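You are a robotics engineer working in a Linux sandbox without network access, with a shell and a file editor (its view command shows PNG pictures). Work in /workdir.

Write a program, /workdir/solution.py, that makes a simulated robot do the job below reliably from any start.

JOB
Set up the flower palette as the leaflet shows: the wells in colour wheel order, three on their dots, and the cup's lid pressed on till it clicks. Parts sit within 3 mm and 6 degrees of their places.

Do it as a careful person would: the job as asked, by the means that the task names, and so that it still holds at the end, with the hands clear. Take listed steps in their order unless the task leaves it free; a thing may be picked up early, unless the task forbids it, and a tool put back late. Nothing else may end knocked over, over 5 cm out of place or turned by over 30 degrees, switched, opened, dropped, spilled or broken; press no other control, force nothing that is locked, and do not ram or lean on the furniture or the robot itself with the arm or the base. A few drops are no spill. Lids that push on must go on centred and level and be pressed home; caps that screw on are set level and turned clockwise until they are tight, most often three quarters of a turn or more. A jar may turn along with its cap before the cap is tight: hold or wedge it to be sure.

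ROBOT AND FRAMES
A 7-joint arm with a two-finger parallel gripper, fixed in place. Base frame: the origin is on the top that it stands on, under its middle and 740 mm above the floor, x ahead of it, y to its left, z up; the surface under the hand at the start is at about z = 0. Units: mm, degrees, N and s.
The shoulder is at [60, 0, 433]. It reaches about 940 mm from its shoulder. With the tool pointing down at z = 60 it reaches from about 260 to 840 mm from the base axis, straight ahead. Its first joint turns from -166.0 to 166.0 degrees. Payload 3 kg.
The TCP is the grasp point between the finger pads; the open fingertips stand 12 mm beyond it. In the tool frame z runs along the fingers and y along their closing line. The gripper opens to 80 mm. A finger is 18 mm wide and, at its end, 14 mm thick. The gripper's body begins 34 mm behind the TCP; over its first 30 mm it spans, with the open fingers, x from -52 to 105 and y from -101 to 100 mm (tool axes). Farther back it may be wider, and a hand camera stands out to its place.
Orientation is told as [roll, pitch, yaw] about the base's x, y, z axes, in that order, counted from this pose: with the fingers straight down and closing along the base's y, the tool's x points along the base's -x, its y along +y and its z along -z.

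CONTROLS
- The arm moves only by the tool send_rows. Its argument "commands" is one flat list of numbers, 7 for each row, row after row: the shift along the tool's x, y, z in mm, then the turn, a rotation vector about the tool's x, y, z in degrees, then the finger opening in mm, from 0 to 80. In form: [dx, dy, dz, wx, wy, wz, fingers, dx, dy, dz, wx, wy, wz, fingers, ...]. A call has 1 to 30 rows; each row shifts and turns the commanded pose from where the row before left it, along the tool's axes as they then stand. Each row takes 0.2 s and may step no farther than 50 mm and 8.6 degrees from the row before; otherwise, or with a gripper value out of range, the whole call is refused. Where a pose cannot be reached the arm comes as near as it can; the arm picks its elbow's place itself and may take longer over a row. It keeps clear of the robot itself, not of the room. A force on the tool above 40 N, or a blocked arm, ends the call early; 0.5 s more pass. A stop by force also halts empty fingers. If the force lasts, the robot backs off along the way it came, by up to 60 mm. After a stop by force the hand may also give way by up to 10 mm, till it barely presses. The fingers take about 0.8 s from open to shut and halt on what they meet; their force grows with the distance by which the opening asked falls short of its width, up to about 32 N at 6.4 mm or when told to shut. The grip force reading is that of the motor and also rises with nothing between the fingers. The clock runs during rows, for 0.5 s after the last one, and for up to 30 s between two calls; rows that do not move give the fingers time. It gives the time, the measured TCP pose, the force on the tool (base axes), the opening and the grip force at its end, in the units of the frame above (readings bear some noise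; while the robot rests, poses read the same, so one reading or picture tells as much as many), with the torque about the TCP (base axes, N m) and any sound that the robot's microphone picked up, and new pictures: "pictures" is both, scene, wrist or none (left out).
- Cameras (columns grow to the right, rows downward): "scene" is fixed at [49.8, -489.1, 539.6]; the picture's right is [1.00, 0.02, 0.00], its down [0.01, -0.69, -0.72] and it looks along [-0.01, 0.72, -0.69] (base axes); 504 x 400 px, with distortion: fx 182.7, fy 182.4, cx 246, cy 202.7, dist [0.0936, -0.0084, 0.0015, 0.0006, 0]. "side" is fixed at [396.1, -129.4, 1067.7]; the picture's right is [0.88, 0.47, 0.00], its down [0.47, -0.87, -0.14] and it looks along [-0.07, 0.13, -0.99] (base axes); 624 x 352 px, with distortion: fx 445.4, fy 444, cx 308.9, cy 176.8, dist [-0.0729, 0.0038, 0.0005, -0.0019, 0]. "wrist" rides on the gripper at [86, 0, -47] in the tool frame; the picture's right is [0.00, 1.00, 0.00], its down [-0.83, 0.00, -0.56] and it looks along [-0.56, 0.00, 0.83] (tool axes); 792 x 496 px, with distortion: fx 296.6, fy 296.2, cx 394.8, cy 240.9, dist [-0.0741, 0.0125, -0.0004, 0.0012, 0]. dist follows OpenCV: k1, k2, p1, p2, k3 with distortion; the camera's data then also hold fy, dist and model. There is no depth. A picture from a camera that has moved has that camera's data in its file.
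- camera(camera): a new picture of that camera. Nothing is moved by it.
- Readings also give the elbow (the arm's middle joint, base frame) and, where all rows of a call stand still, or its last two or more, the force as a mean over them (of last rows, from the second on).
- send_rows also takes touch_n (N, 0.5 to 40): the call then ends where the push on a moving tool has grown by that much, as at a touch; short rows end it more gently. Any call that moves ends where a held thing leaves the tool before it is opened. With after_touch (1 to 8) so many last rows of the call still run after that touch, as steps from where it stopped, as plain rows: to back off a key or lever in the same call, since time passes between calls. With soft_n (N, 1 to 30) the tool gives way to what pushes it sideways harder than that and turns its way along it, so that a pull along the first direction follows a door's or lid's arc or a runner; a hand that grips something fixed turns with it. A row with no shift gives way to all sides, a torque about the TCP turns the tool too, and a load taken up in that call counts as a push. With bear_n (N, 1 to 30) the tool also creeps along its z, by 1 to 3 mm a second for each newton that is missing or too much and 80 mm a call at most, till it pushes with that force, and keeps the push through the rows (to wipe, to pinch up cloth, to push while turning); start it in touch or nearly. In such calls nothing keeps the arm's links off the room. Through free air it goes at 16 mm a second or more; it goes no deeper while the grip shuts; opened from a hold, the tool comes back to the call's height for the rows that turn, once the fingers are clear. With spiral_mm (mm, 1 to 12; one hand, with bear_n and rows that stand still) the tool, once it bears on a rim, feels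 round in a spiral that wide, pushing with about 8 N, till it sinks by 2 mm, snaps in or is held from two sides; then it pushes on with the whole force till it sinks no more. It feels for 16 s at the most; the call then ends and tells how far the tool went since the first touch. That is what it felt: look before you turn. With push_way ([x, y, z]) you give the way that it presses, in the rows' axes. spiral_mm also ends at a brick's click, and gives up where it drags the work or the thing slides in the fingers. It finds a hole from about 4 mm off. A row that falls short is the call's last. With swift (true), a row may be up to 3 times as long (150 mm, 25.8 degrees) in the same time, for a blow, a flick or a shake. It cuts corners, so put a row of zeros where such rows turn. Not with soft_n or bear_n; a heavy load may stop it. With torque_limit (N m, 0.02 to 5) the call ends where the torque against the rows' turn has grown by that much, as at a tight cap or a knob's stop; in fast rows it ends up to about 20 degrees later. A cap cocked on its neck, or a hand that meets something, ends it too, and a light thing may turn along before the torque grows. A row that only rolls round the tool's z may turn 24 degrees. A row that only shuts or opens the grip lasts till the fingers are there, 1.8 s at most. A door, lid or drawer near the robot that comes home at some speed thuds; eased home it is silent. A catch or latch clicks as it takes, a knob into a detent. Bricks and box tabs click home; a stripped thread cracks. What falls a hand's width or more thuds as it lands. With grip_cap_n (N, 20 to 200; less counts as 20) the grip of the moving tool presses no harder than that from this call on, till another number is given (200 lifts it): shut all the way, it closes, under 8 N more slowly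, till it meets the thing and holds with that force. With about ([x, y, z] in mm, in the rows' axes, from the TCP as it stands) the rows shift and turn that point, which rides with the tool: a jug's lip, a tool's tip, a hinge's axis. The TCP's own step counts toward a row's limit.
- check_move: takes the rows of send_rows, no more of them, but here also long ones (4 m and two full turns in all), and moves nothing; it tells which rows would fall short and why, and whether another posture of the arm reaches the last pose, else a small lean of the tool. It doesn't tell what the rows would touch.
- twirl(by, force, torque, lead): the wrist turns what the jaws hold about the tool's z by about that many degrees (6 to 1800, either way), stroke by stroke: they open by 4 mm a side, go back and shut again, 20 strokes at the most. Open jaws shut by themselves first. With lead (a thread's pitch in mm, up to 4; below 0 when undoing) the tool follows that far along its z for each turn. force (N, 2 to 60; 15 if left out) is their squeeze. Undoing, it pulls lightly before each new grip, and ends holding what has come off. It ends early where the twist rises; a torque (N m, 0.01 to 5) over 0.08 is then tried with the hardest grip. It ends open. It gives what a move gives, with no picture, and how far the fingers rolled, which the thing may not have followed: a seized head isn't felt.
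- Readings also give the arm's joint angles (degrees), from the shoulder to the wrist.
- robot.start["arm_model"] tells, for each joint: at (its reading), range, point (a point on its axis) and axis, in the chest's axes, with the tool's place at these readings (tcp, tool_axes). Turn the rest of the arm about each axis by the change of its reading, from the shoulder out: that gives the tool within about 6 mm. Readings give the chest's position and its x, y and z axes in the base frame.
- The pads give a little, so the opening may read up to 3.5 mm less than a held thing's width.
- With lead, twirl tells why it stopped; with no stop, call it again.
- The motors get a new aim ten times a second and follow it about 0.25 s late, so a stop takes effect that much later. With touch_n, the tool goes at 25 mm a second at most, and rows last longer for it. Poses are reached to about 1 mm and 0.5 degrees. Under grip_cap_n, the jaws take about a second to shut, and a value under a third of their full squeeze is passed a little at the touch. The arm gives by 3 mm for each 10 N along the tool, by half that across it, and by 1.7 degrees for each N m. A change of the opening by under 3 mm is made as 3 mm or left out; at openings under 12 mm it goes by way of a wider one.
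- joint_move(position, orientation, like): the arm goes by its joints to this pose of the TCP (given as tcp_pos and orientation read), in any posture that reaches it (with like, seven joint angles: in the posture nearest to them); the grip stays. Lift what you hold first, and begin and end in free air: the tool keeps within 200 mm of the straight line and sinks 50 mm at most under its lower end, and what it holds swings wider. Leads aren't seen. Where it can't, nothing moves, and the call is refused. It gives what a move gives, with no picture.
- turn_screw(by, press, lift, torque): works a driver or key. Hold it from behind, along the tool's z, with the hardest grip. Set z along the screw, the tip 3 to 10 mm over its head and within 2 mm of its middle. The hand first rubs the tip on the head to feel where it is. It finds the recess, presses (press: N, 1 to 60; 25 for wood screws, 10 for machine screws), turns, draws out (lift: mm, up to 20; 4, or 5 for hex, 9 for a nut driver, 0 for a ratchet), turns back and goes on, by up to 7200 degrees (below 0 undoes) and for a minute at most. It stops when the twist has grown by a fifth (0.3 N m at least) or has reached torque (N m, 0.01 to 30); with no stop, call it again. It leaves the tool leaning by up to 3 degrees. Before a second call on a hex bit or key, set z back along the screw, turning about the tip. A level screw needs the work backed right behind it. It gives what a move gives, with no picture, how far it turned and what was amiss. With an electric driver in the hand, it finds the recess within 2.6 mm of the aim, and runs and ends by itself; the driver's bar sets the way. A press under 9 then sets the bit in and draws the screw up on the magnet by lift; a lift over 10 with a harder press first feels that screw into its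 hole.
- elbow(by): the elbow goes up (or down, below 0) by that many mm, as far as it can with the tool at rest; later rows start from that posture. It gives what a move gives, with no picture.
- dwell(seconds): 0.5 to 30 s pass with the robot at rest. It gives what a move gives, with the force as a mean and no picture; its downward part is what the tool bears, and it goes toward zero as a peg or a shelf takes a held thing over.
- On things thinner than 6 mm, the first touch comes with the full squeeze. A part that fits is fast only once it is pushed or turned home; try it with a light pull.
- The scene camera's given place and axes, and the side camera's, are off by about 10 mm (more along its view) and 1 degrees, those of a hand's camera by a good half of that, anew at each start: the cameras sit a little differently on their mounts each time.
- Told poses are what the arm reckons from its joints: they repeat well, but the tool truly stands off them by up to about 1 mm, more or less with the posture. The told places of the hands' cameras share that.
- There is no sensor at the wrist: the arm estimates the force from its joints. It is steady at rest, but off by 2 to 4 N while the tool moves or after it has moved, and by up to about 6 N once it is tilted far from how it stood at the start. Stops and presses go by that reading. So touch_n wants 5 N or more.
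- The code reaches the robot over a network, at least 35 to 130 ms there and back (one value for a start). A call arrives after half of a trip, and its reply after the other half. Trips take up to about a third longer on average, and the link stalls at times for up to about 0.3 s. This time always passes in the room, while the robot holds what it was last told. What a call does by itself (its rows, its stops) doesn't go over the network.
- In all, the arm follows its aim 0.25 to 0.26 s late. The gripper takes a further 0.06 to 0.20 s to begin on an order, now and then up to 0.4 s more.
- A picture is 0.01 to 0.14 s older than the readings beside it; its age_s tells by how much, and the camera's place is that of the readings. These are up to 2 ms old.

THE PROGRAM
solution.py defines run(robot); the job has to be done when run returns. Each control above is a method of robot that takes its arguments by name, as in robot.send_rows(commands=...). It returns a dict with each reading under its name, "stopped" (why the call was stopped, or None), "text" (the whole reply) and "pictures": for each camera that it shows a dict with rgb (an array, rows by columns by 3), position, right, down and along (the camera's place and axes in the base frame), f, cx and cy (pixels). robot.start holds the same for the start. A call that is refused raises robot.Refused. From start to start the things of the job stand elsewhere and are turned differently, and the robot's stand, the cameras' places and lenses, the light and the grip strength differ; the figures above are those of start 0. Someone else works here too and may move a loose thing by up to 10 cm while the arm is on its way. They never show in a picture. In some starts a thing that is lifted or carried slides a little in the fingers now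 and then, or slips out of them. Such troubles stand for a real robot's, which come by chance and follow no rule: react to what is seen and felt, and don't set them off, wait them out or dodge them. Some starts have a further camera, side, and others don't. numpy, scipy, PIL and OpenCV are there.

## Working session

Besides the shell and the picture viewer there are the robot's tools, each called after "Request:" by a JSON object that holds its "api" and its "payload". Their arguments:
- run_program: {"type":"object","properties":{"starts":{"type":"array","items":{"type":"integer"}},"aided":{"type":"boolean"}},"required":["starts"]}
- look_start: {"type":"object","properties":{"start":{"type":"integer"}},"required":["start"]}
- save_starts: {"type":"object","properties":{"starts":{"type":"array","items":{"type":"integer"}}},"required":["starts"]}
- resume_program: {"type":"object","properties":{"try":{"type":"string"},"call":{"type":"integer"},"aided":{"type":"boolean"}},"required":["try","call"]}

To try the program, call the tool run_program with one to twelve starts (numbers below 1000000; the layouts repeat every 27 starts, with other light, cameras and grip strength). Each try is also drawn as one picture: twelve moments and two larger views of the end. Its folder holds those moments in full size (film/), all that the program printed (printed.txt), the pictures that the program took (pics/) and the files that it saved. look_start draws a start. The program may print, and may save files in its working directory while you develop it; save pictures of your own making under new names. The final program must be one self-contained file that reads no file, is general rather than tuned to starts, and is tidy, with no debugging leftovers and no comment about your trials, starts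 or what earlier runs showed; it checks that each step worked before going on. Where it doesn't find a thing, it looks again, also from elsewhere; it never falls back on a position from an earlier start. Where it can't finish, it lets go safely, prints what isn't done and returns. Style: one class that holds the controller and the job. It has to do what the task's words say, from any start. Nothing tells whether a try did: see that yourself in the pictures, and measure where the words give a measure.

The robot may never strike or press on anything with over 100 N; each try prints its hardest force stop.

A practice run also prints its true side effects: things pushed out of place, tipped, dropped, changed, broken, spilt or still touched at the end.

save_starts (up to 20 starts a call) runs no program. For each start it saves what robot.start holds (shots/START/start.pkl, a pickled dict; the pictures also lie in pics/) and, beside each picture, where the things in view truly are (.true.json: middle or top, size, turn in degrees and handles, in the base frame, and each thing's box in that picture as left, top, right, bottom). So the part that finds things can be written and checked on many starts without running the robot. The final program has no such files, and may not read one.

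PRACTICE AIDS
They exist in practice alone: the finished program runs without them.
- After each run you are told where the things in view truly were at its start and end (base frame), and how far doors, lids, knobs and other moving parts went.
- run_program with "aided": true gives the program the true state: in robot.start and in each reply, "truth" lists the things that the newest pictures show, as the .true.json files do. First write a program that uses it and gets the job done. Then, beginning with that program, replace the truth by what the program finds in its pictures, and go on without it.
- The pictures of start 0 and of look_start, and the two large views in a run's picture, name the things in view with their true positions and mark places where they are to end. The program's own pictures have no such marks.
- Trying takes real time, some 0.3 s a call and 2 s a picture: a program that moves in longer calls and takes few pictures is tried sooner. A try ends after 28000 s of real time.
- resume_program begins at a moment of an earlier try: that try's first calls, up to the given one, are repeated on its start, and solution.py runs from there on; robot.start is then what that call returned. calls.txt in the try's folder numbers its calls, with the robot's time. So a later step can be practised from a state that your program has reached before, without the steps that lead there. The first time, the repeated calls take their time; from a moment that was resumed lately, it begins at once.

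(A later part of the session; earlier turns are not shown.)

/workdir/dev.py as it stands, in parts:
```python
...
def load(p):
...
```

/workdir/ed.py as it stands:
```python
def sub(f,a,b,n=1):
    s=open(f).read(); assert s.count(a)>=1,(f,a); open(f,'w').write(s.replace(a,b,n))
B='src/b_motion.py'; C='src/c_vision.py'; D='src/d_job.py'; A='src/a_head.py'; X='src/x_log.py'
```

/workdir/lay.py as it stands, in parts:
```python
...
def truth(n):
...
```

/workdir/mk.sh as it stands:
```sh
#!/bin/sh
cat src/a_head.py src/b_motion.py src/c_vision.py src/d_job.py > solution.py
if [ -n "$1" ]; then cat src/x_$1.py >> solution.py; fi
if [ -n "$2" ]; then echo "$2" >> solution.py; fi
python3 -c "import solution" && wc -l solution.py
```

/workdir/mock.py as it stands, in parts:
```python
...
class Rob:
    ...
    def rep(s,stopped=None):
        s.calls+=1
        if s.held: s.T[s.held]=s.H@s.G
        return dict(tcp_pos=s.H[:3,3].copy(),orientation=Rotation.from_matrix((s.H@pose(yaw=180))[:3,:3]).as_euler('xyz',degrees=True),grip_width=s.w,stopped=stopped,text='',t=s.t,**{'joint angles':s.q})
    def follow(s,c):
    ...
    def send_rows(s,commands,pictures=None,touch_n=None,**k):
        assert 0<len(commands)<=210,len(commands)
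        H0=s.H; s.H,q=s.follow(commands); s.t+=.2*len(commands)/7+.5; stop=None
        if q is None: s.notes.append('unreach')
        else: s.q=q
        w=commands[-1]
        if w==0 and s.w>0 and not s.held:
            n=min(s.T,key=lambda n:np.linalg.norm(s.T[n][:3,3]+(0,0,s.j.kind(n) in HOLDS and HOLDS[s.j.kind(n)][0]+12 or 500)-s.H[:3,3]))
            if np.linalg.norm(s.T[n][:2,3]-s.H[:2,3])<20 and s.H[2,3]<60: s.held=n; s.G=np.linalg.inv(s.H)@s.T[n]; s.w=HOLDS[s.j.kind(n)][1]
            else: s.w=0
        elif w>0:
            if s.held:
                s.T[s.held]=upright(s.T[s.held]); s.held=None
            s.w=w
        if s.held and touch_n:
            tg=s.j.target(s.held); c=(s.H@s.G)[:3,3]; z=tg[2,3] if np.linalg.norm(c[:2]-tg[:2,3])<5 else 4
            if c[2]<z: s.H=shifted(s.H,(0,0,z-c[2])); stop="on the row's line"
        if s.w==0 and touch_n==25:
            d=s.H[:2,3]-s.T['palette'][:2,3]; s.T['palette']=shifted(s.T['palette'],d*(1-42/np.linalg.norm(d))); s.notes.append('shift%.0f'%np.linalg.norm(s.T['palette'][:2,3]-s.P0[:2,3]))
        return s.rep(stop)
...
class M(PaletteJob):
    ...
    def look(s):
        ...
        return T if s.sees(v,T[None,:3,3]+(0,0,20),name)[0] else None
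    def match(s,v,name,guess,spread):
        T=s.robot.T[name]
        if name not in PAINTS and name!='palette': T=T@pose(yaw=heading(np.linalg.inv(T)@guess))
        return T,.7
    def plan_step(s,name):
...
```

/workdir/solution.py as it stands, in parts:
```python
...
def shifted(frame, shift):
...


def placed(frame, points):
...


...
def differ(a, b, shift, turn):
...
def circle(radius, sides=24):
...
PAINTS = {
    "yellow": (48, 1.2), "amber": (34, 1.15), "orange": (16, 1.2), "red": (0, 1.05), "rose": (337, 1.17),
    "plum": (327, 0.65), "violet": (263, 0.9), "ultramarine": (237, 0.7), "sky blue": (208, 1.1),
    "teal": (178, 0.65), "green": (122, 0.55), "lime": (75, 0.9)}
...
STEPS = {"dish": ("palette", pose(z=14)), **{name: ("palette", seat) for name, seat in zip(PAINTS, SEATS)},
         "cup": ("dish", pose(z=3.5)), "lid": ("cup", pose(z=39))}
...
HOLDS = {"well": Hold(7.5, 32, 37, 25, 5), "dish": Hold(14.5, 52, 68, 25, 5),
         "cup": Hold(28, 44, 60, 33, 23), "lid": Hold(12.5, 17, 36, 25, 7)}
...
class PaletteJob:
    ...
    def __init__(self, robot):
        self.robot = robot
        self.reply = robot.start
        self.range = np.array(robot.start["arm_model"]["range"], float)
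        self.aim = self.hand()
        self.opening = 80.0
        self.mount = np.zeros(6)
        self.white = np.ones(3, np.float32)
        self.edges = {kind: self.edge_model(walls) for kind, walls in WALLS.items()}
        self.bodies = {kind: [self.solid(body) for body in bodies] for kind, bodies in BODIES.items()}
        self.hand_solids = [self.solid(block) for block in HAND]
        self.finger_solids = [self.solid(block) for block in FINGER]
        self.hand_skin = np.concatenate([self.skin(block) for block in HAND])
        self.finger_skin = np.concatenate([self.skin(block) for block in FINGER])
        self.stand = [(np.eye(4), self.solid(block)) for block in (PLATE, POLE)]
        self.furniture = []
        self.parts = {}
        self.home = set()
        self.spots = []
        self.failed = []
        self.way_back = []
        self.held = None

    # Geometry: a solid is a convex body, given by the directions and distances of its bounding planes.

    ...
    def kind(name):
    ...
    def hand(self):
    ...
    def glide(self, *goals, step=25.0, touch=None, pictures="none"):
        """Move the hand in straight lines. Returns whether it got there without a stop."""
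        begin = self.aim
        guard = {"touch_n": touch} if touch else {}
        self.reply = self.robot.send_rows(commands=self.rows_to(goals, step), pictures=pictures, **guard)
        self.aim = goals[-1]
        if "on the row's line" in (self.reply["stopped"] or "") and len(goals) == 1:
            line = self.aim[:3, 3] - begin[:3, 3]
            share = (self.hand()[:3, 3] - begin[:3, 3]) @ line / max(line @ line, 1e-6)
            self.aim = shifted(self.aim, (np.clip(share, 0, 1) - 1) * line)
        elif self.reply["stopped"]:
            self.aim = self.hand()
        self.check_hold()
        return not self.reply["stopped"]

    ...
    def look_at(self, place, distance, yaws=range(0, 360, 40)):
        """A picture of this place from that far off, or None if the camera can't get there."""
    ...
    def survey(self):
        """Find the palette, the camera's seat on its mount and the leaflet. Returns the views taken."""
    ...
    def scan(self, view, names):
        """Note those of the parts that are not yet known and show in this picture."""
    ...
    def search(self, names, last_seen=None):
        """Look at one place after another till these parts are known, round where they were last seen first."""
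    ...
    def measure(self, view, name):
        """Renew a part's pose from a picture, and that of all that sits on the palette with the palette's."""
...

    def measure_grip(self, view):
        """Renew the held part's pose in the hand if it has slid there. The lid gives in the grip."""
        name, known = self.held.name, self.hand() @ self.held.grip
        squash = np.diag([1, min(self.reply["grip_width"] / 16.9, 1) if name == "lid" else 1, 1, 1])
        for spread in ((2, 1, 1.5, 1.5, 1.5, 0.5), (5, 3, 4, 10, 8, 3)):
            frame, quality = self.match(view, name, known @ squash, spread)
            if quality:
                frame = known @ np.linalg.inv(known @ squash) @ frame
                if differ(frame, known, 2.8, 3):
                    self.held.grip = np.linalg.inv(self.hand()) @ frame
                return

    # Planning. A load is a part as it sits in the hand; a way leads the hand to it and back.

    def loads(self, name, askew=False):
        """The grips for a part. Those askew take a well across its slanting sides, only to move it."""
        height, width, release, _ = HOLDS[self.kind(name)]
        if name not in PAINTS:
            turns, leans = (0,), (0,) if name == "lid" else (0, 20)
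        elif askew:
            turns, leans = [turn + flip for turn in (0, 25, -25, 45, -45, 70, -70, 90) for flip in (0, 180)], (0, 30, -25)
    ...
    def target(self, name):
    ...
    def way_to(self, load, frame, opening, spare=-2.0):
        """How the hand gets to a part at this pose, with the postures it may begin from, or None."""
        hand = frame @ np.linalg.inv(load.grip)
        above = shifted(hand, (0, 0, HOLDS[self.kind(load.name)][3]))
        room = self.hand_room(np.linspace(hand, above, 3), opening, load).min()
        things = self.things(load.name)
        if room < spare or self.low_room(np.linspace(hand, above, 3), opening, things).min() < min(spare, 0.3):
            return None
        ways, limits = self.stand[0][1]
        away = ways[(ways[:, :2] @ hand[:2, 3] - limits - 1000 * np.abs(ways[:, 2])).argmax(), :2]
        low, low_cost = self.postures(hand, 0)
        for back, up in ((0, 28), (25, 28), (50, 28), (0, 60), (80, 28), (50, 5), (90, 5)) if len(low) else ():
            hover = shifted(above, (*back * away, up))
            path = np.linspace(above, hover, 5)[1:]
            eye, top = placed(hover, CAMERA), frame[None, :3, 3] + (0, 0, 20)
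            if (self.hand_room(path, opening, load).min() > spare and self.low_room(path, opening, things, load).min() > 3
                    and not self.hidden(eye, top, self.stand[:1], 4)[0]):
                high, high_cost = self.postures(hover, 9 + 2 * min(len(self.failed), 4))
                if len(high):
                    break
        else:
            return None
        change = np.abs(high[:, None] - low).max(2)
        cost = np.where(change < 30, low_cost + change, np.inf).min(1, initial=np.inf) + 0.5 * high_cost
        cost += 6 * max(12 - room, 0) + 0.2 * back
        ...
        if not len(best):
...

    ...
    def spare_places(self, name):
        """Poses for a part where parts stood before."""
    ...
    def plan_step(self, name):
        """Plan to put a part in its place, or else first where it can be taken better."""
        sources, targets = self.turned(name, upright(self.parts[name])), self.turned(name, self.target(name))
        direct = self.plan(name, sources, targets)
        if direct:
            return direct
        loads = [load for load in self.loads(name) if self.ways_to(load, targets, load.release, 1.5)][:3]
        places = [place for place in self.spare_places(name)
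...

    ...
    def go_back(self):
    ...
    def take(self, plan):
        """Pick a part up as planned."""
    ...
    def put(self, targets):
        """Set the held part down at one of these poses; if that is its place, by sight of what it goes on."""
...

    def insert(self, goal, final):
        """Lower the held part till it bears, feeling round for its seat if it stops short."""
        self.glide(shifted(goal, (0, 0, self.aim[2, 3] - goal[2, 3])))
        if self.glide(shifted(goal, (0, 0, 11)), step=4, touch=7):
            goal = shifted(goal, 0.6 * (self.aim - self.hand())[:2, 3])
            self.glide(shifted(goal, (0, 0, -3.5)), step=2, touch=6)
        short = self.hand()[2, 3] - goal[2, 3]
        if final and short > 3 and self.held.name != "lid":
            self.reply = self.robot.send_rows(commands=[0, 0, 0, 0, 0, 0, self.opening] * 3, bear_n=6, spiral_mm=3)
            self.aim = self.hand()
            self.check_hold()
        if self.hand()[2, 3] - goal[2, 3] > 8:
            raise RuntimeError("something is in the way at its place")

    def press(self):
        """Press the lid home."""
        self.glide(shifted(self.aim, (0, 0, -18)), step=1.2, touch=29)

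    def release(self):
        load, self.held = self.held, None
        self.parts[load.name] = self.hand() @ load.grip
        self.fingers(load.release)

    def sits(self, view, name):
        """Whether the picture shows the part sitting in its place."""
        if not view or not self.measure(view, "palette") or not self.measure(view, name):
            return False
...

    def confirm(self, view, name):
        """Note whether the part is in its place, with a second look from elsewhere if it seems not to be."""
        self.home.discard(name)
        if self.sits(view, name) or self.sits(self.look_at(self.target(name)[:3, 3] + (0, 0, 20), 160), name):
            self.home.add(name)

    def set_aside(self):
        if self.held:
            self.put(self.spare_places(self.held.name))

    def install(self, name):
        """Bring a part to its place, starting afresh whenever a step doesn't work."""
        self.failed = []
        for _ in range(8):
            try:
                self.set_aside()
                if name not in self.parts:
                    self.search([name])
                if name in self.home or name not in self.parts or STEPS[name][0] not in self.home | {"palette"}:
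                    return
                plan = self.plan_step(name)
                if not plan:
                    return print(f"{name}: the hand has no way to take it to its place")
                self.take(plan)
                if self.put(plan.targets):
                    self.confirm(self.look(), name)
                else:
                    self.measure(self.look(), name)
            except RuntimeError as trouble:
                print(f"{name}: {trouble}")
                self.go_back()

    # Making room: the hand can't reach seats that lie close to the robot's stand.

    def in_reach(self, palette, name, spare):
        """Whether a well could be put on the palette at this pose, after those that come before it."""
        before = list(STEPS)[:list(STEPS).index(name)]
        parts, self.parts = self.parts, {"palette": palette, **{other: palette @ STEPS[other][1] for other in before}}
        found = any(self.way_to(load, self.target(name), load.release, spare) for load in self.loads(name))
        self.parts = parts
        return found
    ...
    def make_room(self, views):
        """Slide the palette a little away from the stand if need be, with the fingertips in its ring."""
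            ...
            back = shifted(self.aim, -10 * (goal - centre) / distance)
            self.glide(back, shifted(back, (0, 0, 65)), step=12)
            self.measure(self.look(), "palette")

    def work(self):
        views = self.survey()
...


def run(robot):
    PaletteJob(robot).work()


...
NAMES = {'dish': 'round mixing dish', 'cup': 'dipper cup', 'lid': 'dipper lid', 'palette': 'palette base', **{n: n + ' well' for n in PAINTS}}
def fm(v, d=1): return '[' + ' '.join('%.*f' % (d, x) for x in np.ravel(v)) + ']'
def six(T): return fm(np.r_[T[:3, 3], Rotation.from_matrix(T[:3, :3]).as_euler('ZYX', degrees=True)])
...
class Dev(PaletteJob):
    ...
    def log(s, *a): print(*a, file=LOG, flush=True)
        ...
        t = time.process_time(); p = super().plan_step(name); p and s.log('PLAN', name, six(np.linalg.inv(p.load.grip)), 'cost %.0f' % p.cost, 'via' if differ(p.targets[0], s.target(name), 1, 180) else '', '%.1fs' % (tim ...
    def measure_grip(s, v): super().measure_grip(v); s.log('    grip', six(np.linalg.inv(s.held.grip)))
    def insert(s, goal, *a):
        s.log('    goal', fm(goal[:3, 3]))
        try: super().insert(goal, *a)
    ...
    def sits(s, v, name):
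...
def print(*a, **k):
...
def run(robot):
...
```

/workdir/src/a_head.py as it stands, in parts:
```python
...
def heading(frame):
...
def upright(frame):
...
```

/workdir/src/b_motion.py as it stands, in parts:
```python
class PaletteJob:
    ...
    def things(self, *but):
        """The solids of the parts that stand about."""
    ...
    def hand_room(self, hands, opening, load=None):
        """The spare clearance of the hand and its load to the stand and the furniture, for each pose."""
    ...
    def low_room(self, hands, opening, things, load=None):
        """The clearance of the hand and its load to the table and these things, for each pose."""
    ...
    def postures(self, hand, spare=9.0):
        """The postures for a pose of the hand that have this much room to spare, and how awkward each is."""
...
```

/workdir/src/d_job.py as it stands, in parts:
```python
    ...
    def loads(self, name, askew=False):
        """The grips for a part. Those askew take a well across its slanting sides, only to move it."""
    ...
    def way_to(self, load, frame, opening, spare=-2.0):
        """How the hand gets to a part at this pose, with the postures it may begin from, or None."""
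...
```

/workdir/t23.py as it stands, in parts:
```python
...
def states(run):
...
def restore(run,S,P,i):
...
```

Request:
{"api": "run_program", "payload": {"starts": [19,8,1], "aided": true}}

```text
start 19: the program ran to its end; ended at 19 s after 14 calls; force stops 0; side effects: none; picture: runs/018_start19/film.png
truly, at the start (base frame, mm): palette base middle [220.0, -194.0, 10.0], turned -133.0 degrees; yellow well middle [428.0, 3.0, 14.0], turned -147.0 degrees; amber well middle [-84.0, -325.0, 14.0], turned -131.0 degrees; orange well middle [277.0, 147.0, 10.0], turned -81.0 degrees; red well middle [436.0, -110.0, 14.0], turned -136.0 degrees; rose well middle [480.0, 56.0, 14.0], turned -124.0 degrees; plum well middle [541.0, -5.0, 14.0], turned -137.0 degrees; violet well middle [-132.0, -381.0, 14.0], turned -121.0 degrees; ultramarine well middle [419.0, 117.0, 14.0], turned -138.0 degrees; sky blue well middle [375.0, -49.0, 14.0], turned -126.0 degrees; teal well middle [-35.0, -269.0, 14.0], turned -135.0 degrees; green well middle [315.0, 12.0, 14.0], turned -127.0 degrees; lime well middle [489.0, -57.0, 14.0], turned -140.0 degrees; round mixing dish middle [50.0, -371.0, 17.0], turned 49.0 degrees; dipper cup middle [-58.0, -434.0, 27.0], turned 49.0 degrees; dipper lid middle [5.0, -488.0, 17.0], turned 49.0 degrees
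truly, at the end (base frame, mm): palette base middle [220.0, -194.0, 10.0], turned -133.0 degrees; yellow well middle [428.0, 3.0, 14.0], turned -147.0 degrees; amber well middle [-84.0, -325.0, 14.0], turned -131.0 degrees; orange well middle [277.0, 147.0, 10.0], turned -81.0 degrees; red well middle [436.0, -110.0, 14.0], turned -136.0 degrees; rose well middle [480.0, 56.0, 14.0], turned -124.0 degrees; plum well middle [541.0, -5.0, 14.0], turned -137.0 degrees; violet well middle [-132.0, -381.0, 14.0], turned -121.0 degrees; ultramarine well middle [419.0, 117.0, 14.0], turned -138.0 degrees; sky blue well middle [375.0, -49.0, 14.0], turned -126.0 degrees; teal well middle [-35.0, -269.0, 14.0], turned -135.0 degrees; green well middle [315.0, 12.0, 14.0], turned -127.0 degrees; lime well middle [489.0, -57.0, 14.0], turned -140.0 degrees; round mixing dish middle [50.0, -371.0, 17.0], turned 49.0 degrees; dipper cup middle [-58.0, -434.0, 27.0], turned 49.0 degrees; dipper lid middle [5.0, -488.0, 17.0], turned 49.0 degrees
n best_shift
    worst = next((name for name in names if not self.in_reach(moved, name, spare)), None)
  File "solution.py", line 1092, in <genexpr>
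    worst = next((name for name in names if not self.in_reach(moved, name, spare)), None)
                                                ~~~~~~~~~~~~~^^^^^^^^^^^^^^^^^^^^
  File "solution.py", line 1077, in in_reach
    found = any(self.way_to(load, self.target(name), load.release, spare) for load in self.loads(name))
  File "solution.py", line 1077, in <genexpr>
    found = any(self.way_to(load, self.target(name), load.release, spare) for load in self.loads(name))
                                                                                      ~~~~~~~~~~^^^^^^
  File "solution.py", line 814, in loads
    height, width, release, _ = HOLDS[self.kind(name)]
    ^^^^^^^^^^^^^^^^^^^^^^^^^
ValueError: too many values to unpack (expected 4)

t 18.9 calls 14

start 8: the program ran to its end; ended at 47 s after 26 calls; force stops 0; side effects: none; picture: runs/018_start8/film.png
truly, at the start (base frame, mm): palette base middle [295.0, 25.0, 10.0], turned -93.0 degrees; yellow well middle [300.0, 312.0, 14.0], turned -104.0 degrees; amber well middle [191.0, -286.0, 14.0], turned -104.0 degrees; orange well middle [214.0, 254.0, 14.0], turned 175.0 degrees; red well middle [383.0, 235.0, 14.0], turned -93.0 degrees; rose well middle [302.0, 386.0, 14.0], turned -81.0 degrees; plum well middle [388.0, 383.0, 14.0], turned -94.0 degrees; violet well middle [173.0, -357.0, 14.0], turned -94.0 degrees; ultramarine well middle [216.0, 389.0, 14.0], turned -95.0 degrees; sky blue well middle [297.0, 238.0, 14.0], turned -83.0 degrees; teal well middle [210.0, -214.0, 14.0], turned -108.0 degrees; green well middle [94.0, 238.0, 10.0], turned 27.0 degrees; lime well middle [386.0, 309.0, 14.0], turned -97.0 degrees; round mixing dish middle [331.0, -268.0,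 17.0], turned 76.0 degrees; dipper cup middle [263.0, -372.0, 27.0], turned 76.0 degrees; dipper lid middle [344.0, -393.0, 17.0], turned 76.0 degrees
truly, at the end (base frame, mm): palette base middle [295.0, 25.0, 10.0], turned -93.0 degrees; yellow well middle [300.0, 312.0, 14.0], turned -104.0 degrees; amber well middle [191.0, -286.0, 14.0], turned -104.0 degrees; orange well middle [214.0, 254.0, 14.0], turned 175.0 degrees; red well middle [383.0, 235.0, 14.0], turned -93.0 degrees; rose well middle [302.0, 386.0, 14.0], turned -81.0 degrees; plum well middle [388.0, 383.0, 14.0], turned -94.0 degrees; violet well middle [173.0, -357.0, 14.0], turned -94.0 degrees; ultramarine well middle [216.0, 389.0, 14.0], turned -95.0 degrees; sky blue well middle [297.0, 238.0, 14.0], turned -83.0 degrees; teal well middle [210.0, -214.0, 14.0], turned -108.0 degrees; green well middle [94.0, 238.0, 10.0], turned 27.0 degrees; lime well middle [386.0, 309.0, 14.0], turned -97.0 degrees; round mixing dish middle [331.0, -268.0, 17.0], turned 76.0 degrees; dipper cup middle [263.0, -372.0, 27.0], turned 76.0 degrees; dipper lid middle [344.0, -393.0, 17.0], turned 76.0 degrees
n best_shift
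    worst = next((name for name in names if not self.in_reach(moved, name, spare)), None)
  File "solution.py", line 1092, in <genexpr>
    worst = next((name for name in names if not self.in_reach(moved, name, spare)), None)
                                                ~~~~~~~~~~~~~^^^^^^^^^^^^^^^^^^^^
  File "solution.py", line 1077, in in_reach
    found = any(self.way_to(load, self.target(name), load.release, spare) for load in self.loads(name))
  File "solution.py", line 1077, in <genexpr>
    found = any(self.way_to(load, self.target(name), load.release, spare) for load in self.loads(name))
                                                                                      ~~~~~~~~~~^^^^^^
  File "solution.py", line 814, in loads
    height, width, release, _ = HOLDS[self.kind(name)]
    ^^^^^^^^^^^^^^^^^^^^^^^^^
ValueError: too many values to unpack (expected 4)

t 46.6 calls 26

start 1: the program ran to its end; ended at 89 s after 39 calls; force stops 0; side effects: none; picture: runs/018_start1/film.png
truly, at the start (base frame, mm): palette base middle [280.0, 320.0, 10.0], turned -90.0 degrees; yellow well middle [304.0, 612.0, 14.0], turned -102.0 degrees; amber well middle [215.0, 14.0, 14.0], turned -91.0 degrees; orange well middle [104.0, 630.0, 10.0], turned -133.0 degrees; red well middle [390.0, 537.0, 14.0], turned -91.0 degrees; rose well middle [304.0, 686.0, 14.0], turned -79.0 degrees; plum well middle [390.0, 685.0, 14.0], turned -92.0 degrees; violet well middle [214.0, -60.0, 14.0], turned -81.0 degrees; ultramarine well middle [218.0, 686.0, 14.0], turned -93.0 degrees; sky blue well middle [304.0, 538.0, 14.0], turned -81.0 degrees; teal well middle [216.0, 88.0, 14.0], turned -95.0 degrees; green well middle [124.0, 562.0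, 10.0], turned -93.0 degrees; lime well middle [390.0, 611.0, 14.0], turned -95.0 degrees; round mixing dish middle [347.0, 65.0, 17.0], turned 89.0 degrees; dipper cup middle [305.0, -53.0, 27.0], turned 89.0 degrees; dipper lid middle [388.0, -54.0, 17.0], turned 89.0 degrees
truly, at the end (base frame, mm): palette base middle [280.0, 320.0, 10.0], turned -90.0 degrees; yellow well middle [304.0, 612.0, 14.0], turned -102.0 degrees; amber well middle [215.0, 14.0, 14.0], turned -91.0 degrees; orange well middle [104.0, 630.0, 10.0], turned -133.0 degrees; red well middle [390.0, 537.0, 14.0], turned -91.0 degrees; rose well middle [304.0, 686.0, 14.0], turned -79.0 degrees; plum well middle [390.0, 685.0, 14.0], turned -92.0 degrees; violet well middle [214.0, -60.0, 14.0], turned -81.0 degrees; ultramarine well middle [218.0, 686.0, 14.0], turned -93.0 degrees; sky blue well middle [304.0, 538.0, 14.0], turned -81.0 degrees; teal well middle [216.0, 88.0, 14.0], turned -95.0 degrees; green well middle [124.0, 562.0, 10.0], turned -93.0 degrees; lime well middle [390.0, 611.0, 14.0], turned -95.0 degrees; round mixing dish middle [347.0, 65.0, 17.0], turned 89.0 degrees; dipper cup middle [305.0, -53.0, 27.0], turned 89.0 degrees; dipper lid middle [388.0, -54.0, 17.0], turned 89.0 degrees
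n best_shift
    worst = next((name for name in names if not self.in_reach(moved, name, spare)), None)
  File "solution.py", line 1092, in <genexpr>
    worst = next((name for name in names if not self.in_reach(moved, name, spare)), None)
                                                ~~~~~~~~~~~~~^^^^^^^^^^^^^^^^^^^^
  File "solution.py", line 1077, in in_reach
    found = any(self.way_to(load, self.target(name), load.release, spare) for load in self.loads(name))
  File "solution.py", line 1077, in <genexpr>
    found = any(self.way_to(load, self.target(name), load.release, spare) for load in self.loads(name))
                                                                                      ~~~~~~~~~~^^^^^^
  File "solution.py", line 814, in loads
    height, width, release, _ = HOLDS[self.kind(name)]
    ^^^^^^^^^^^^^^^^^^^^^^^^^
ValueError: too many values to unpack (expected 4)

t 89.3 calls 39
```

```bash
cd /workdir; python3 - <<'E'
from ed import *
sub(B,'        self.held = None\n','        self.held = None\n        self.clicked = False\n')
sub(B,'''        self.aim = goals[-1]
        if "on the''','''        self.clicked |= "snap" in str(self.reply.get("heard"))
        self.aim = goals[-1]
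        if "on the''')
sub(D,"height, width, release, _ = HOLDS[self.kind(name)]","height, width, release = HOLDS[self.kind(name)][:3]")
sub(D,"HOLDS[self.kind(load.name)][3]","HOLDS[self.kind(load.name)].rise")
s=open(D).read()
a=s.index("    def measure_grip"); b=s.index("    # Planning.")
s=s[:a]+'''    def measure_grip(self, view):
        """Renew the held part's pose in the hand; a big slide counts only if it suits the picture better."""
        name, known, best = self.held.name, self.hand() @ self.held.grip, 0.0
        squash = np.diag([1, min(self.reply["grip_width"] / 16.9, 1) if name == "lid" else 1, 1, 1])
        for spread in ((0.6, 0.6, 0.05, 0.4, 0.1, 0.1), (2, 1, 2, 1.5, 3, 0.5), (5, 3, 4, 10, 8, 3)):
            frame, quality = self.match(view, name, known @ squash, spread)
            frame = known @ np.linalg.inv(known @ squash) @ frame
            if quality > best + 0.03 and (not best or differ(frame, self.hand() @ self.held.grip, 2, 3)):
                best, self.held.grip = quality, np.linalg.inv(self.hand()) @ frame

'''+s[b:]
a=s.index("    def insert("); b=s.index("    def release(")
s=s[:a]+'''    def insert(self, goal, final):
        """Lower the held part till it bears. Where it stops on the rim of its seat, try a little aside."""
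        clear = 5 + HOLDS[self.kind(self.held.name)].depth * final
        self.glide(shifted(goal, (0, 0, self.aim[2, 3] - goal[2, 3])))
        if not self.glide(shifted(goal, (0, 0, clear)), step=4, touch=9):
            raise RuntimeError("something is in the way at its place")
        goal, rim = shifted(goal, 0.6 * (self.aim - self.hand())[:2, 3]), 0
        for aside in np.r_[[(0, 0)], circle(1.6, 6), [(0, 0)], circle(3, 10)]:
            if rim:
                self.glide(shifted(self.aim, (0, 0, 4)), shifted(goal, (*aside, rim + 4)))
            touched = not self.glide(shifted(goal, (*aside, -3.5)), step=1.5, touch=6)
            short = self.hand()[2, 3] - goal[2, 3]
            if not final or not touched or short < max(3.3, rim - 3.5):
                return
            rim = max(rim, short)
        raise RuntimeError("it doesn't go into its seat")

    def press(self):
        """Press the lid on till it clicks."""
        for force in (20, 28, 33):
            self.glide(shifted(self.aim, (0, 0, -18)), step=1, touch=force)
            if self.clicked:
                return
        raise RuntimeError("it didn't click")

'''+s[b:]
a=s.index("    def confirm("); b=s.index("    # Making room")
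s=s[:a]+'''    def confirm(self, view, name):
        """Note whether the part is in its place, with a second look from elsewhere if it seems not to be."""
        if name == "lid" and self.clicked or self.sits(view, name) or self.sits(
                self.look_at(self.target(name)[:3, 3] + (0, 0, 20), 160), name):
            self.home.add(name)
        else:
            self.home.discard(name)

    def review(self):
        """Look the palette over for parts that have left their places."""
        view = self.look_at(self.parts["palette"][:3, 3], 260)
        if not view or not self.measure(view, "palette"):
            return
        doubtful = [name for name in STEPS if name in self.home and not self.sits(view, name)]
        for name in doubtful:
            if name != "cup" or not self.clicked:
                self.confirm(None, name)

    def set_aside(self):
        if self.held:
            self.put(self.spare_places(self.held.name))

    def install(self, name):
        """Bring a part to its place, starting afresh whenever a step doesn't work."""
        self.failed = []
        for _ in range(7):
            try:
                self.set_aside()
                if name not in self.parts:
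                    self.search([name])
                if name in self.home or name not in self.parts or STEPS[name][0] not in self.home | {"palette"}:
                    return
                plan = self.plan_step(name)
                if not plan:
                    return print(f"{name}: the hand has no way to take it to its place")
                self.take(plan)
                if self.put(plan.targets):
                    self.confirm(self.look(), name)
                else:
                    self.measure(self.look(), name)
            except RuntimeError as trouble:
                print(f"{name}: {trouble}")
                self.go_back()

'''+s[b:]
a=s.index("    def work("); b=s.index("def run(")
s=s[:a]+'''    def let_go(self):
        """Leave nothing in the hand, and the hand clear of the work."""
        try:
            self.go_back()
            self.set_aside()
        except RuntimeError as trouble:
            print(trouble)
        if self.held:
            for _ in range(4):
                if not self.glide(shifted(self.aim, (0, 0, -55)), step=2, touch=6):
                    break
            self.release()
            self.glide(shifted(self.aim, (0, 0, 60)), step=12)

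    def work(self):
        try:
            views = self.survey()
            for view in reversed(views):
                self.scan(view, STEPS)
            self.search(STEPS)
            self.make_room(views)
            for names in (["dish", *PAINTS], STEPS, STEPS):
                if not self.home.issuperset(names):
                    for name in names:
                        self.install(name)
                    self.review()
        except (RuntimeError, self.robot.Refused) as trouble:
            print(trouble)
        self.let_go()
        missing = [name for name in STEPS if name not in self.home]
        print("Not in place: " + ", ".join(missing) if missing else "The palette is set up.")


'''+s[b:]
open(D,'w').write(s)
sub(D,'''        direct = self.plan(name, sources, targets)
        if direct:
            return direct
''','''        cocked = not differ(sources[0], targets[0], 15, 180)
        direct = None if cocked else self.plan(name, sources, targets)
        if direct:
            return direct
''')
sub(D,'''        """Plan to put a part in its place, or else first where it can be taken better."""''','''        """Plan to put a part in its place, or else first where it stands level and can be taken better."""''')
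sub(D,'''            self.glide(back, shifted(back, (0, 0, 65)), step=12)
''','''            self.glide(back, shifted(back, (0, 0, 65)), step=12)
            self.parts["palette"] = shifted(self.parts["palette"], goal - centre)
''')
sub(X,"""    def measure_grip(s, v): super().measure_grip(v); s.log('    grip', six(np.linalg.inv(s.held.grip)))""","""    def measure_grip(s, v):
        super().measure_grip(v); t = s.robot.truth.get(NAMES[s.held.name])
        s.log('    grip', six(np.linalg.inv(s.held.grip)), t and 'true-in-hand ' + fm(placed(np.linalg.inv(s.hand()), np.array(t['centre']))) + ' tilt %d' % t['tilt'])""")
sub('mock.py',"stopped=stopped,text='',","stopped=stopped,text='',heard='snap' if s.held=='lid' and stopped else None,")
sub('mock.py',"        if s.w==0 and touch_n==25:","        if s.w==0 and s.H[2,3]<32 and np.linalg.norm(s.H[:2,3]-s.T['palette'][:2,3])>42:")
sub('mock.py',"    def match(s,v,name,guess,spread):\n","    def measure_grip(s,v): pass\n    def match(s,v,name,guess,spread):\n")
E
./mk.sh log; timeout 500 python3 mock.py 8 1 2>&1 | tail; python3 -m pyflakes solution.py 2>&1 | head
```

```text
1250 solution.py
== 8
The palette is set up.
  t 508 calls 335 pics 113 cpu 14 ['cal6', 'shift10', 'green:via(155,30)']
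== 1
The palette is set up.
  t 476 calls 320 pics 105 cpu 10 ['cal6', 'amber:via(180,30)']
python3.13: No module named pyflakes
```

Request:
{"api": "run_program", "payload": {"starts": [19,8,1], "aided": true}}

```text
start 19: the program ran to its end; ended at 542 s after 402 calls; force stops 0; side effects: none; picture: runs/019_start19/film.png
truly, at the start (base frame, mm): palette base middle [220.0, -194.0, 10.0], turned -133.0 degrees; yellow well middle [428.0, 3.0, 14.0], turned -147.0 degrees; amber well middle [-84.0, -325.0, 14.0], turned -131.0 degrees; orange well middle [277.0, 147.0, 10.0], turned -81.0 degrees; red well middle [436.0, -110.0, 14.0], turned -136.0 degrees; rose well middle [480.0, 56.0, 14.0], turned -124.0 degrees; plum well middle [541.0, -5.0, 14.0], turned -137.0 degrees; violet well middle [-132.0, -381.0, 14.0], turned -121.0 degrees; ultramarine well middle [419.0, 117.0, 14.0], turned -138.0 degrees; sky blue well middle [375.0, -49.0, 14.0], turned -126.0 degrees; teal well middle [-35.0, -269.0, 14.0], turned -135.0 degrees; green well middle [315.0, 12.0, 14.0], turned -127.0 degrees; lime well middle [489.0, -57.0, 14.0], turned -140.0 degrees; round mixing dish middle [50.0, -371.0, 17.0], turned 49.0 degrees; dipper cup middle [-58.0, -434.0, 27.0], turned 49.0 degrees; dipper lid middle [5.0, -488.0, 17.0], turned 49.0 degrees
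truly, at the end (base frame, mm): palette base middle [240.0, -212.0, 10.0], turned -133.0 degrees; yellow well middle [309.0, -276.0, 24.0], turned -133.0 degrees; amber well middle [269.0, -303.0, 24.0], turned -164.0 degrees; orange well middle [220.0, -304.0, 24.0], turned 168.0 degrees; red well middle [177.0, -281.0, 24.0], turned 138.0 degrees; rose well middle [151.0, -241.0, 24.0], turned 107.0 degrees; plum well middle [148.0, -192.0, 24.0], turned 77.0 degrees; violet well middle [171.0, -149.0, 24.0], turned 47.0 degrees; ultramarine well middle [212.0, -123.0, 24.0], turned 17.0 degrees; sky blue well middle [262.0, -121.0, 24.0], turned -13.0 degrees; teal well middle [304.0, -144.0, 24.0], turned -42.0 degrees; green well middle [330.0, -185.0, 24.0], turned -73.0 degrees; lime well middle [331.0, -233.0, 24.0], turned -102.0 degrees; round mixing dish middle [240.0, -212.0, 27.0], turned 95.0 degrees; dipper cup middle [240.0, -213.0, 41.0], turned 96.0 degrees; dipper lid middle [240.0, -213.0, 70.0], turned 156.0 degrees
dish: it stands differently than it seemed
plum: the hand has no way to take it to its place
ultramarine: the hand has no way to take it to its place
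The palette is set up.
t 542.4 calls 402

start 8: the program ran to its end; ended at 569 s after 438 calls; force stops 0; side effects: none; picture: runs/019_start8/film.png
truly, at the start (base frame, mm): palette base middle [295.0, 25.0, 10.0], turned -93.0 degrees; yellow well middle [300.0, 312.0, 14.0], turned -104.0 degrees; amber well middle [191.0, -286.0, 14.0], turned -104.0 degrees; orange well middle [214.0, 254.0, 14.0], turned 175.0 degrees; red well middle [383.0, 235.0, 14.0], turned -93.0 degrees; rose well middle [302.0, 386.0, 14.0], turned -81.0 degrees; plum well middle [388.0, 383.0, 14.0], turned -94.0 degrees; violet well middle [173.0, -357.0, 14.0], turned -94.0 degrees; ultramarine well middle [216.0, 389.0, 14.0], turned -95.0 degrees; sky blue well middle [297.0, 238.0, 14.0], turned -83.0 degrees; teal well middle [210.0, -214.0, 14.0], turned -108.0 degrees; green well middle [94.0, 238.0, 10.0], turned 27.0 degrees; lime well middle [386.0, 309.0, 14.0], turned -97.0 degrees; round mixing dish middle [331.0, -268.0, 17.0], turned 76.0 degrees; dipper cup middle [263.0, -372.0, 27.0], turned 76.0 degrees; dipper lid middle [344.0, -393.0, 17.0], turned 76.0 degrees
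truly, at the end (base frame, mm): palette base middle [295.0, 24.0, 10.0], turned -93.0 degrees; yellow well middle [389.0, 19.0, 24.0], turned -93.0 degrees; amber well middle [373.0, -27.0, 24.0], turned -124.0 degrees; orange well middle [337.0, -59.0, 24.0], turned -154.0 degrees; red well middle [290.0, -69.0, 24.0], turned 177.0 degrees; rose well middle [244.0, -54.0, 24.0], turned 147.0 degrees; plum well middle [211.0, -18.0, 24.0], turned 117.0 degrees; violet well middle [201.0, 29.0, 24.0], turned 87.0 degrees; ultramarine well middle [217.0, 76.0, 24.0], turned 57.0 degrees; sky blue well middle [254.0, 109.0, 24.0], turned 27.0 degrees; teal well middle [301.0, 118.0, 24.0], turned -3.0 degrees; green well middle [347.0, 103.0, 24.0], turned -33.0 degrees; lime well middle [379.0, 66.0, 24.0], turned -63.0 degrees; round mixing dish middle [296.0, 24.0, 27.0], turned 102.0 degrees; dipper cup middle [296.0, 23.0, 41.0], turned 133.0 degrees; dipper lid middle [296.0, 23.0, 70.0], turned 5.0 degrees
rose: the hand has no way to take it to its place
ultramarine: the hand has no way to take it to its place
lid: it stands differently than it seemed
The palette is set up.
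t 569.2 calls 438

start 1: the program ran to its end; ended at 647 s after 494 calls; force stops 0; side effects: none; picture: runs/019_start1/film.png
truly, at the start (base frame, mm): palette base middle [280.0, 320.0, 10.0], turned -90.0 degrees; yellow well middle [304.0, 612.0, 14.0], turned -102.0 degrees; amber well middle [215.0, 14.0, 14.0], turned -91.0 degrees; orange well middle [104.0, 630.0, 10.0], turned -133.0 degrees; red well middle [390.0, 537.0, 14.0], turned -91.0 degrees; rose well middle [304.0, 686.0, 14.0], turned -79.0 degrees; plum well middle [390.0, 685.0, 14.0], turned -92.0 degrees; violet well middle [214.0, -60.0, 14.0], turned -81.0 degrees; ultramarine well middle [218.0, 686.0, 14.0], turned -93.0 degrees; sky blue well middle [304.0, 538.0, 14.0], turned -81.0 degrees; teal well middle [216.0, 88.0, 14.0], turned -95.0 degrees; green well middle [124.0, 562.0, 10.0], turned -93.0 degrees; lime well middle [390.0, 611.0, 14.0], turned -95.0 degrees; round mixing dish middle [347.0, 65.0, 17.0], turned 89.0 degrees; dipper cup middle [305.0, -53.0, 27.0], turned 89.0 degrees; dipper lid middle [388.0, -54.0, 17.0], turned 89.0 degrees
truly, at the end (base frame, mm): palette base middle [280.0, 320.0, 10.0], turned -90.0 degrees; yellow well middle [375.0, 320.0, 24.0], turned -90.0 degrees; amber well middle [362.0, 273.0, 24.0], turned -120.0 degrees; orange well middle [327.0, 239.0, 24.0], turned -150.0 degrees; red well middle [280.0, 226.0, 24.0], turned 179.0 degrees; rose well middle [233.0, 239.0, 24.0], turned 149.0 degrees; plum well middle [198.0, 273.0, 24.0], turned 120.0 degrees; violet well middle [186.0, 321.0, 24.0], turned 90.0 degrees; ultramarine well middle [199.0, 367.0, 24.0], turned 60.0 degrees; sky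 blue well middle [233.0, 402.0, 24.0], turned 30.0 degrees; teal well middle [280.0, 415.0, 24.0], turned 0.0 degrees; green well middle [328.0, 402.0, 24.0], turned -30.0 degrees; lime well middle [362.0, 368.0, 24.0], turned -60.0 degrees; round mixing dish middle [281.0, 320.0, 27.0], turned 119.0 degrees; dipper cup middle [282.0, 320.0, 41.0], turned 150.0 degrees; dipper lid middle [282.0, 320.0, 70.0], turned 149.0 degrees
amber: the amber slipped out of the fingers
violet: the way to its place has changed
teal: it stands differently than it seemed
cup: the cup slipped out of the fingers
The palette is set up.
t 647.0 calls 494
```

```bash
cd /workdir; cat > sm.sh <<'E'
#!/bin/sh
# compact summary of a run's log
python3 - "$@" <<'P'
import sys,re
for r in sys.argv[1:]:
    print('==',r); cur=''; taps=0
    for l in open(f'runs/{r}/log.txt'):
        l=l.rstrip()
        if l.startswith('PLAN'):
            if cur: print(cur)
            m=re.match(r'PLAN (.*) \[(.*)\] cost (\d+) (via)?',l); v=m[2].split(); cur=f'{m[1]}({v[3][:-2]},{v[4][:-2]}) c{m[3]} {m[4] or ""}'; taps=0
        elif "'touch_n': 6" in l: taps+=1
        elif l.startswith('INSERT'): cur+=' ins['+' '.join(l.split('[')[1].split()[:3])+']'+(f' TAPS{taps}' if taps>1 else '')
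        elif l.startswith('HOME'):
            if 'False' in l: cur+=' NOT('+l[5:].replace(' False','')+')'
        elif 'REFUSED' in l: cur+=' R'
        elif ' check ' in l: cur+=' CHK'
        elif l.startswith('HEARD'): cur+=' '+l.split("'")[3]
        elif l.startswith('!!'): cur+=' '+l
        elif l.startswith(('SHIFT','CAL')): print(l)
        elif 'passed its limit' in l or 'out of reach' in l or 'blocked' in l: cur+=' <'+l.split()[0]+' '+l.split('stopped in')[-1][:70]+'>'
    print(cur)
P
E
chmod +x sm.sh; ./sm.sh 019_start19 019_start8 019_start1
```

```text
== 019_start19
CAL 6 [-1.33 0.17 -15.83 -0.09 -0.46 -0.45] [220.2 -193.9 -0.0 -42.5 0.0 0.0]
SHIFT [18.4 -18.4]
dish(0,-20) c143  !! dish: it stands differently than it seemed
dish(0,-20) c88  ins[0.1 -0.4 0.5]
yellow(180,0) c148  ins[-0.6 -0.1 0.2]
amber(180,10) c256  ins[-1.3 -0.2 2.2]
orange(180,0) c250  ins[-0.5 0.3 0.8]
red(180,0) c87  ins[-0.1 -0.3 0.6]
rose(180,0) c274  ins[0.2 0.2 0.6] !! plum: the hand has no way to take it to its place
violet(0,-35) c311  ins[0.0 -0.1 0.4] !! ultramarine: the hand has no way to take it to its place
sky blue(180,-12) c229  ins[-0.0 -0.0 1.4]
teal(0,10) c221  ins[-0.6 -0.1 3.2]
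green(0,0) c275  ins[-0.0 0.1 3.2]
lime(180,10) c223  ins[-0.6 0.0 3.0]
plum(0,-35) c346  ins[0.2 -0.5 1.0]
ultramarine(0,-35) c342  ins[-0.1 0.3 0.4]
cup(0,-20) c137  ins[-0.7 0.1 0.1]
lid(0,0) c212  ins[0.1 0.1 1.0] snap NOT(amber [2.6 0.3 -1.3 -1.2 -0.7 0.1]) NOT(red [1.7 0.4 -2.5 0.8 -0.7 -0.1]) NOT(cup [-0.2 0.5 0.3 -0.2 -0.1 0.2]) NOT(amber [2.6 0.3 -1.3 -1.2 -0.7 0.1]) NOT(red [1.7 0.4 -2.5 0.8 -0.6 -0.4]) !! The palette is set up. !! t 542.4 calls 402
== 019_start8
CAL 6 [-5.77 -0.38 -2.33 0.46 -0.33 -0.45] [296.1 25.1 -0.1 -3.2 0.0 0.0]
SHIFT [0.0 0.0]
dish(0,-20) c160  ins[-0.1 0.4 0.4]
yellow(180,0) c101  ins[-0.1 -0.0 0.8]
amber(180,0) c145  ins[-0.1 0.2 0.9]
orange(0,0) c179  ins[-0.1 0.3 2.6]
red(180,0) c262  ins[0.0 0.0 0.9] !! rose: the hand has no way to take it to its place
plum(0,-35) c446  ins[0.6 -0.1 2.6]
violet(180,16) c471  R ins[0.5 -0.2 3.3] !! ultramarine: the hand has no way to take it to its place
sky blue(0,-24) c396  ins[-0.0 -0.1 0.7]
teal(180,-24) c215  ins[-0.1 0.1 0.4]
green(155,-30) c233 via ins[-0.2 -0.1 -0.1]
green(180,0) c118  ins[-0.3 0.1 3.1]
lime(180,0) c103  ins[-0.0 0.4 0.7]
rose(0,-35) c382  ins[-0.6 0.2 0.6]
ultramarine(0,-35) c415  ins[-0.2 -0.2 0.3]
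cup(0,-20) c195  ins[-0.5 -0.1 -0.0]
lid(0,0) c230  !! lid: it stands differently than it seemed
lid(0,0) c200  R ins[-0.4 -0.3 2.1] snap NOT(cup [0.1 -0.1 -0.4 -0.1 -0.5 0.0]) !! The palette is set up. !! t 569.2 calls 438
== 019_start1
CAL 6 [-3.89 4.52 13.46 -0.42 0.18 0.47] [280.8 320.4 -0.1 -0.1 0.0 0.0]
SHIFT [0.0 0.0]
dish(0,0) c127  ins[0.4 -0.4 -0.9]
yellow(180,0) c139  ins[-0.8 0.2 1.9]
amber(0,0) c301  !! amber: the amber slipped out of the fingers
amber(0,0) c250  ins[-0.2 1.0 0.6]
orange(0,0) c189  ins[-0.6 -0.3 3.0]
red(0,-12) c189  ins[0.0 -0.1 0.5]
rose(0,-12) c199  ins[-0.2 0.4 1.1]
plum(180,0) c239  ins[0.2 0.3 1.2]
violet(0,0) c361  R !! violet: the way to its place has changed ins[-0.1 -0.4 -0.4]
violet(0,0) c125  ins[-0.3 -0.4 0.1]
ultramarine(180,0) c164  ins[-0.2 0.5 1.0]
sky blue(0,0) c156  ins[0.2 0.2 2.5]
teal(180,-35) c275  !! teal: it stands differently than it seemed
teal(180,-35) c216  ins[-0.6 -0.1 1.7]
green(0,0) c106  ins[-0.0 0.1 0.0]
lime(180,0) c151  ins[-0.2 -0.2 1.5] NOT(yellow [2.6 3.7 -0.8 2.5 -0.6 -0.1]) NOT(amber [2.2 -4.2 -0.8 -1.9 -0.7 -0.1]) NOT(orange [0.2 4.5 0.9 1.8 -0.3 0.4]) NOT(red [0.6 -3.7 1.6 -3.8 0.1 0.9]) NOT(rose [0.4 -4.5 1.1 -3.8 -0.2 0.9]) NOT(plum [1.7 3.0 -1.6 2.8 -0.0 -0.5]) NOT(violet [1.4 2.2 -0.1 2.6 -0.1 -0.9]) NOT(green [2.9 0.4 -1.3 -0.1 -0.7 0.2]) NOT(yellow [2.6 3.7 -0.8 2.5 -0.6 -0.1]) NOT(amber [2.2 -4.2 -0.8 -1.9 -0.5 -0.1]) NOT(orange [0.2 4.5 0.9 1.8 -0.2 0.5]) NOT(red [0.6 -3.7 1.6 -3.8 0.2 1.1]) NOT(rose [0.4 -4.5 1.0 -3.8 0.0 1.6]) NOT(plum [1.7 3.0 -1.6 2.8 0.4 -0.3]) NOT(violet [1.4 2.2 -0.1 2.6 0.4 -0.7]) NOT(green [2.9 0.3 -1.3 -0.1 -1.1 -0.2])
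cup(0,-20) c143  !! cup: the cup slipped out of the fingers
cup(0,-20) c106  ins[-0.8 -0.1 0.6]
lid(0,0) c86  ins[0.4 0.1 0.2] snap NOT(amber [-0.3 -0.0 2.7 0.3 0.3 -0.1]) NOT(cup [0.2 0.2 0.6 -120.2 0.2 -0.0]) NOT(amber [-0.3 -0.1 2.7 0.3 0.2 -0.0]) !! The palette is set up. !! t 647.0 calls 494
```

```bash
cd /workdir; awk '/PLAN lime/{c++} /PLAN cup/{c=0} c==1' runs/019_start1/log.txt | cut -c1-150 | grep -E "palette|pictures" | head -16; cat > t26.py <<'E'
exec(open('t23.py').read().split("if __name__")[0])
np.set_printoptions(suppress=True,linewidth=170,precision=1)
run=sys.argv[1]; name=sys.argv[2]; prev=sys.argv[3]
S,P=states(run)
i=next(i for i,s in enumerate(S) if prev in s['home'])-1
j,v=restore(run,S,P,i); j.home.add(prev); print(S[i]['n'],j.parts[name][:3,3],heading(j.parts[name]),j.target(name)[:3,3])
j.spots=[]
for l in j.loads(name):
    H=np.linalg.inv(l.grip); t=j.way_to(l,upright(j.parts[name]),l.opening,1.0); p=j.way_to(l,j.target(name),l.release,1.5)
    def why(frame,op):
        hand=frame@np.linalg.inv(l.grip); ab=shifted(hand,(0,0,25)); L=np.linspace(hand,ab,3)
        return '%.1f %.1f %d'%(j.hand_room(L,op,l).min(),j.low_room(L,op,j.things(name)).min(),len(j.postures(hand,0)[0]))
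    print('%.0f %.0f'%(heading(H),np.degrees(np.arcsin(H[2,0]))),bool(t),why(upright(j.parts[name]),l.opening),'|',bool(p),why(j.target(name),l.release))
E
python3 t26.py 019_start19 plum rose 2>&1 | grep -v Warn;  python3 t26.py 019_start8 rose red 2>&1 | grep -v Warn
```

```text
  395 s t522.1 [399.8 610.7 76.5] F [0 1 -3] w48.5 q [59 57 2 85 -3 38 67] {'pictures': 'wrist'}  
  397 s t524.1 [399.1 610.8 48.7] F [1 2 -2] w48.5 q [59 61 2 83 -3 37 68] {'pictures': 'wrist'}  
  401 s t528.7 [398.9 610.8 23.7] F [1 1 -1] w31.4 q [60 64 2 80 -3 36 68] {'pictures': 'wrist'}  
  406 s t534.3 [369.5 370.6 85.9] F [-3 2 -2] w31.4 q [49 33 1 136 -3 11 23] {'pictures': 'wrist'}  
    match palette q0.44 d [-0.2 0.5 -0.7 -0.1 0.3 -0.2] tilt 0 err [0.5 0.6 -0.6 -0.2]
  408 s t536.3 [369.3 371.2 57.2] F [1 1 -0] w31.4 q [48 38 1 133 -2 11 22] {'pictures': 'wrist'}  
    match palette q0.37 d [0.3 0.3 -0.2 0.2 0.0 -0.1] tilt 0 err [0.8 0.9 -0.8 -0.1]
  414 s t544.2 [369.4 371.5 85.1] F [1 3 -1] w37.2 q [48 33 2 135 -2 14 22] {'pictures': 'wrist'}  
    match palette q0.42 d [-0.2 -0.4 0.4 -0.1 0.4 -0.2] tilt 0 err [0.6 0.5 -0.4 -0.1]
  416 s t546.9 [308.8 369.3 177.7] F [1 1 -2] w37.2 q [54 22 2 128 -3 57 -1] {'pictures': 'wrist'}  
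    match palette q0.35 d [0.1 0.0 -1.1 -2.3 0.2 0.4] tilt 0 err [0.7 0.5 -1.4 -2.4]
    match palette q0.35 d [-0.1 0.1 -0.0 5.0 0.1 0.3] tilt 0 err [0.5 0.6 -1.5 2.6]
    match palette q0.36 d [0.1 0.0 0.1 -5.1 0.2 0.2] tilt 0 err [0.6 0.6 -1.4 -2.5]
    match palette q0.35 d [0.0 -0.1 -0.1 5.1 0.1 0.4] tilt 0 err [0.6 0.5 -1.5 2.6]
    match palette q0.35 d [0.0 0.1 0.1 -5.2 0.2 0.2] tilt 0 err [0.6 0.6 -1.4 -2.5]
    match palette q0.36 d [0.1 -0.1 -0.0 5.1 0.2 0.4] tilt 0 err [0.8 0.5 -1.4 2.5]
173 [542.   -4.1   3.6] -47.20212589560233 [ 148.9 -191.3   13.8]
-0 0 True 5.6 11.1 45 | False -19.9 2.3 90
-0 12 True 6.5 11.1 104 | False -9.6 2.1 119
-0 -10 True 5.1 11.1 48 | False -23.6 2.0 82
-0 24 True 26.7 11.1 199 | False -0.4 1.5 120
-0 -16 True 4.8 11.1 46 | False -21.6 1.8 0
-0 35 True 44.8 11.1 192 | False 8.5 0.0 50
180 0 True 24.8 11.1 45 | False -19.9 2.3 90
180 12 True 12.1 11.1 48 | False -21.6 1.9 82
180 -10 True 37.6 11.1 95 | False -11.2 2.2 99
180 24 False 5.9 11.1 0 | False -22.0 1.7 0
180 -16 True 44.8 11.1 142 | False -6.7 2.1 160
180 35 False 5.4 11.1 0 | False -20.9 1.7 0
152 [302.5 387.6   4.4] 9.360138861850348 [244.9 -53.   13.5]
-0 0 True 59.8 11.9 67 | False -10.1 2.5 0
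-0 12 True 86.0 11.9 126 | False -4.9 2.3 91
-0 -10 True 50.6 11.9 40 | False -15.7 2.2 0
-0 24 True 110.6 11.9 168 | False 0.4 1.3 153
-0 -16 True 50.4 11.9 40 | False -18.2 2.0 0
-0 35 True 96.7 11.9 132 | False 5.4 0.2 134
180 0 True 108.4 11.9 67 | False -10.1 2.5 0
180 12 True 95.1 11.9 40 | False -16.7 2.1 0
180 -10 True 121.5 11.9 106 | False -5.8 2.3 91
180 24 True 81.1 11.9 37 | False -21.8 1.9 0
180 -16 True 122.0 11.9 150 | False -3.2 2.2 94
180 35 True 67.4 11.9 34 | False -20.7 1.9 0
```

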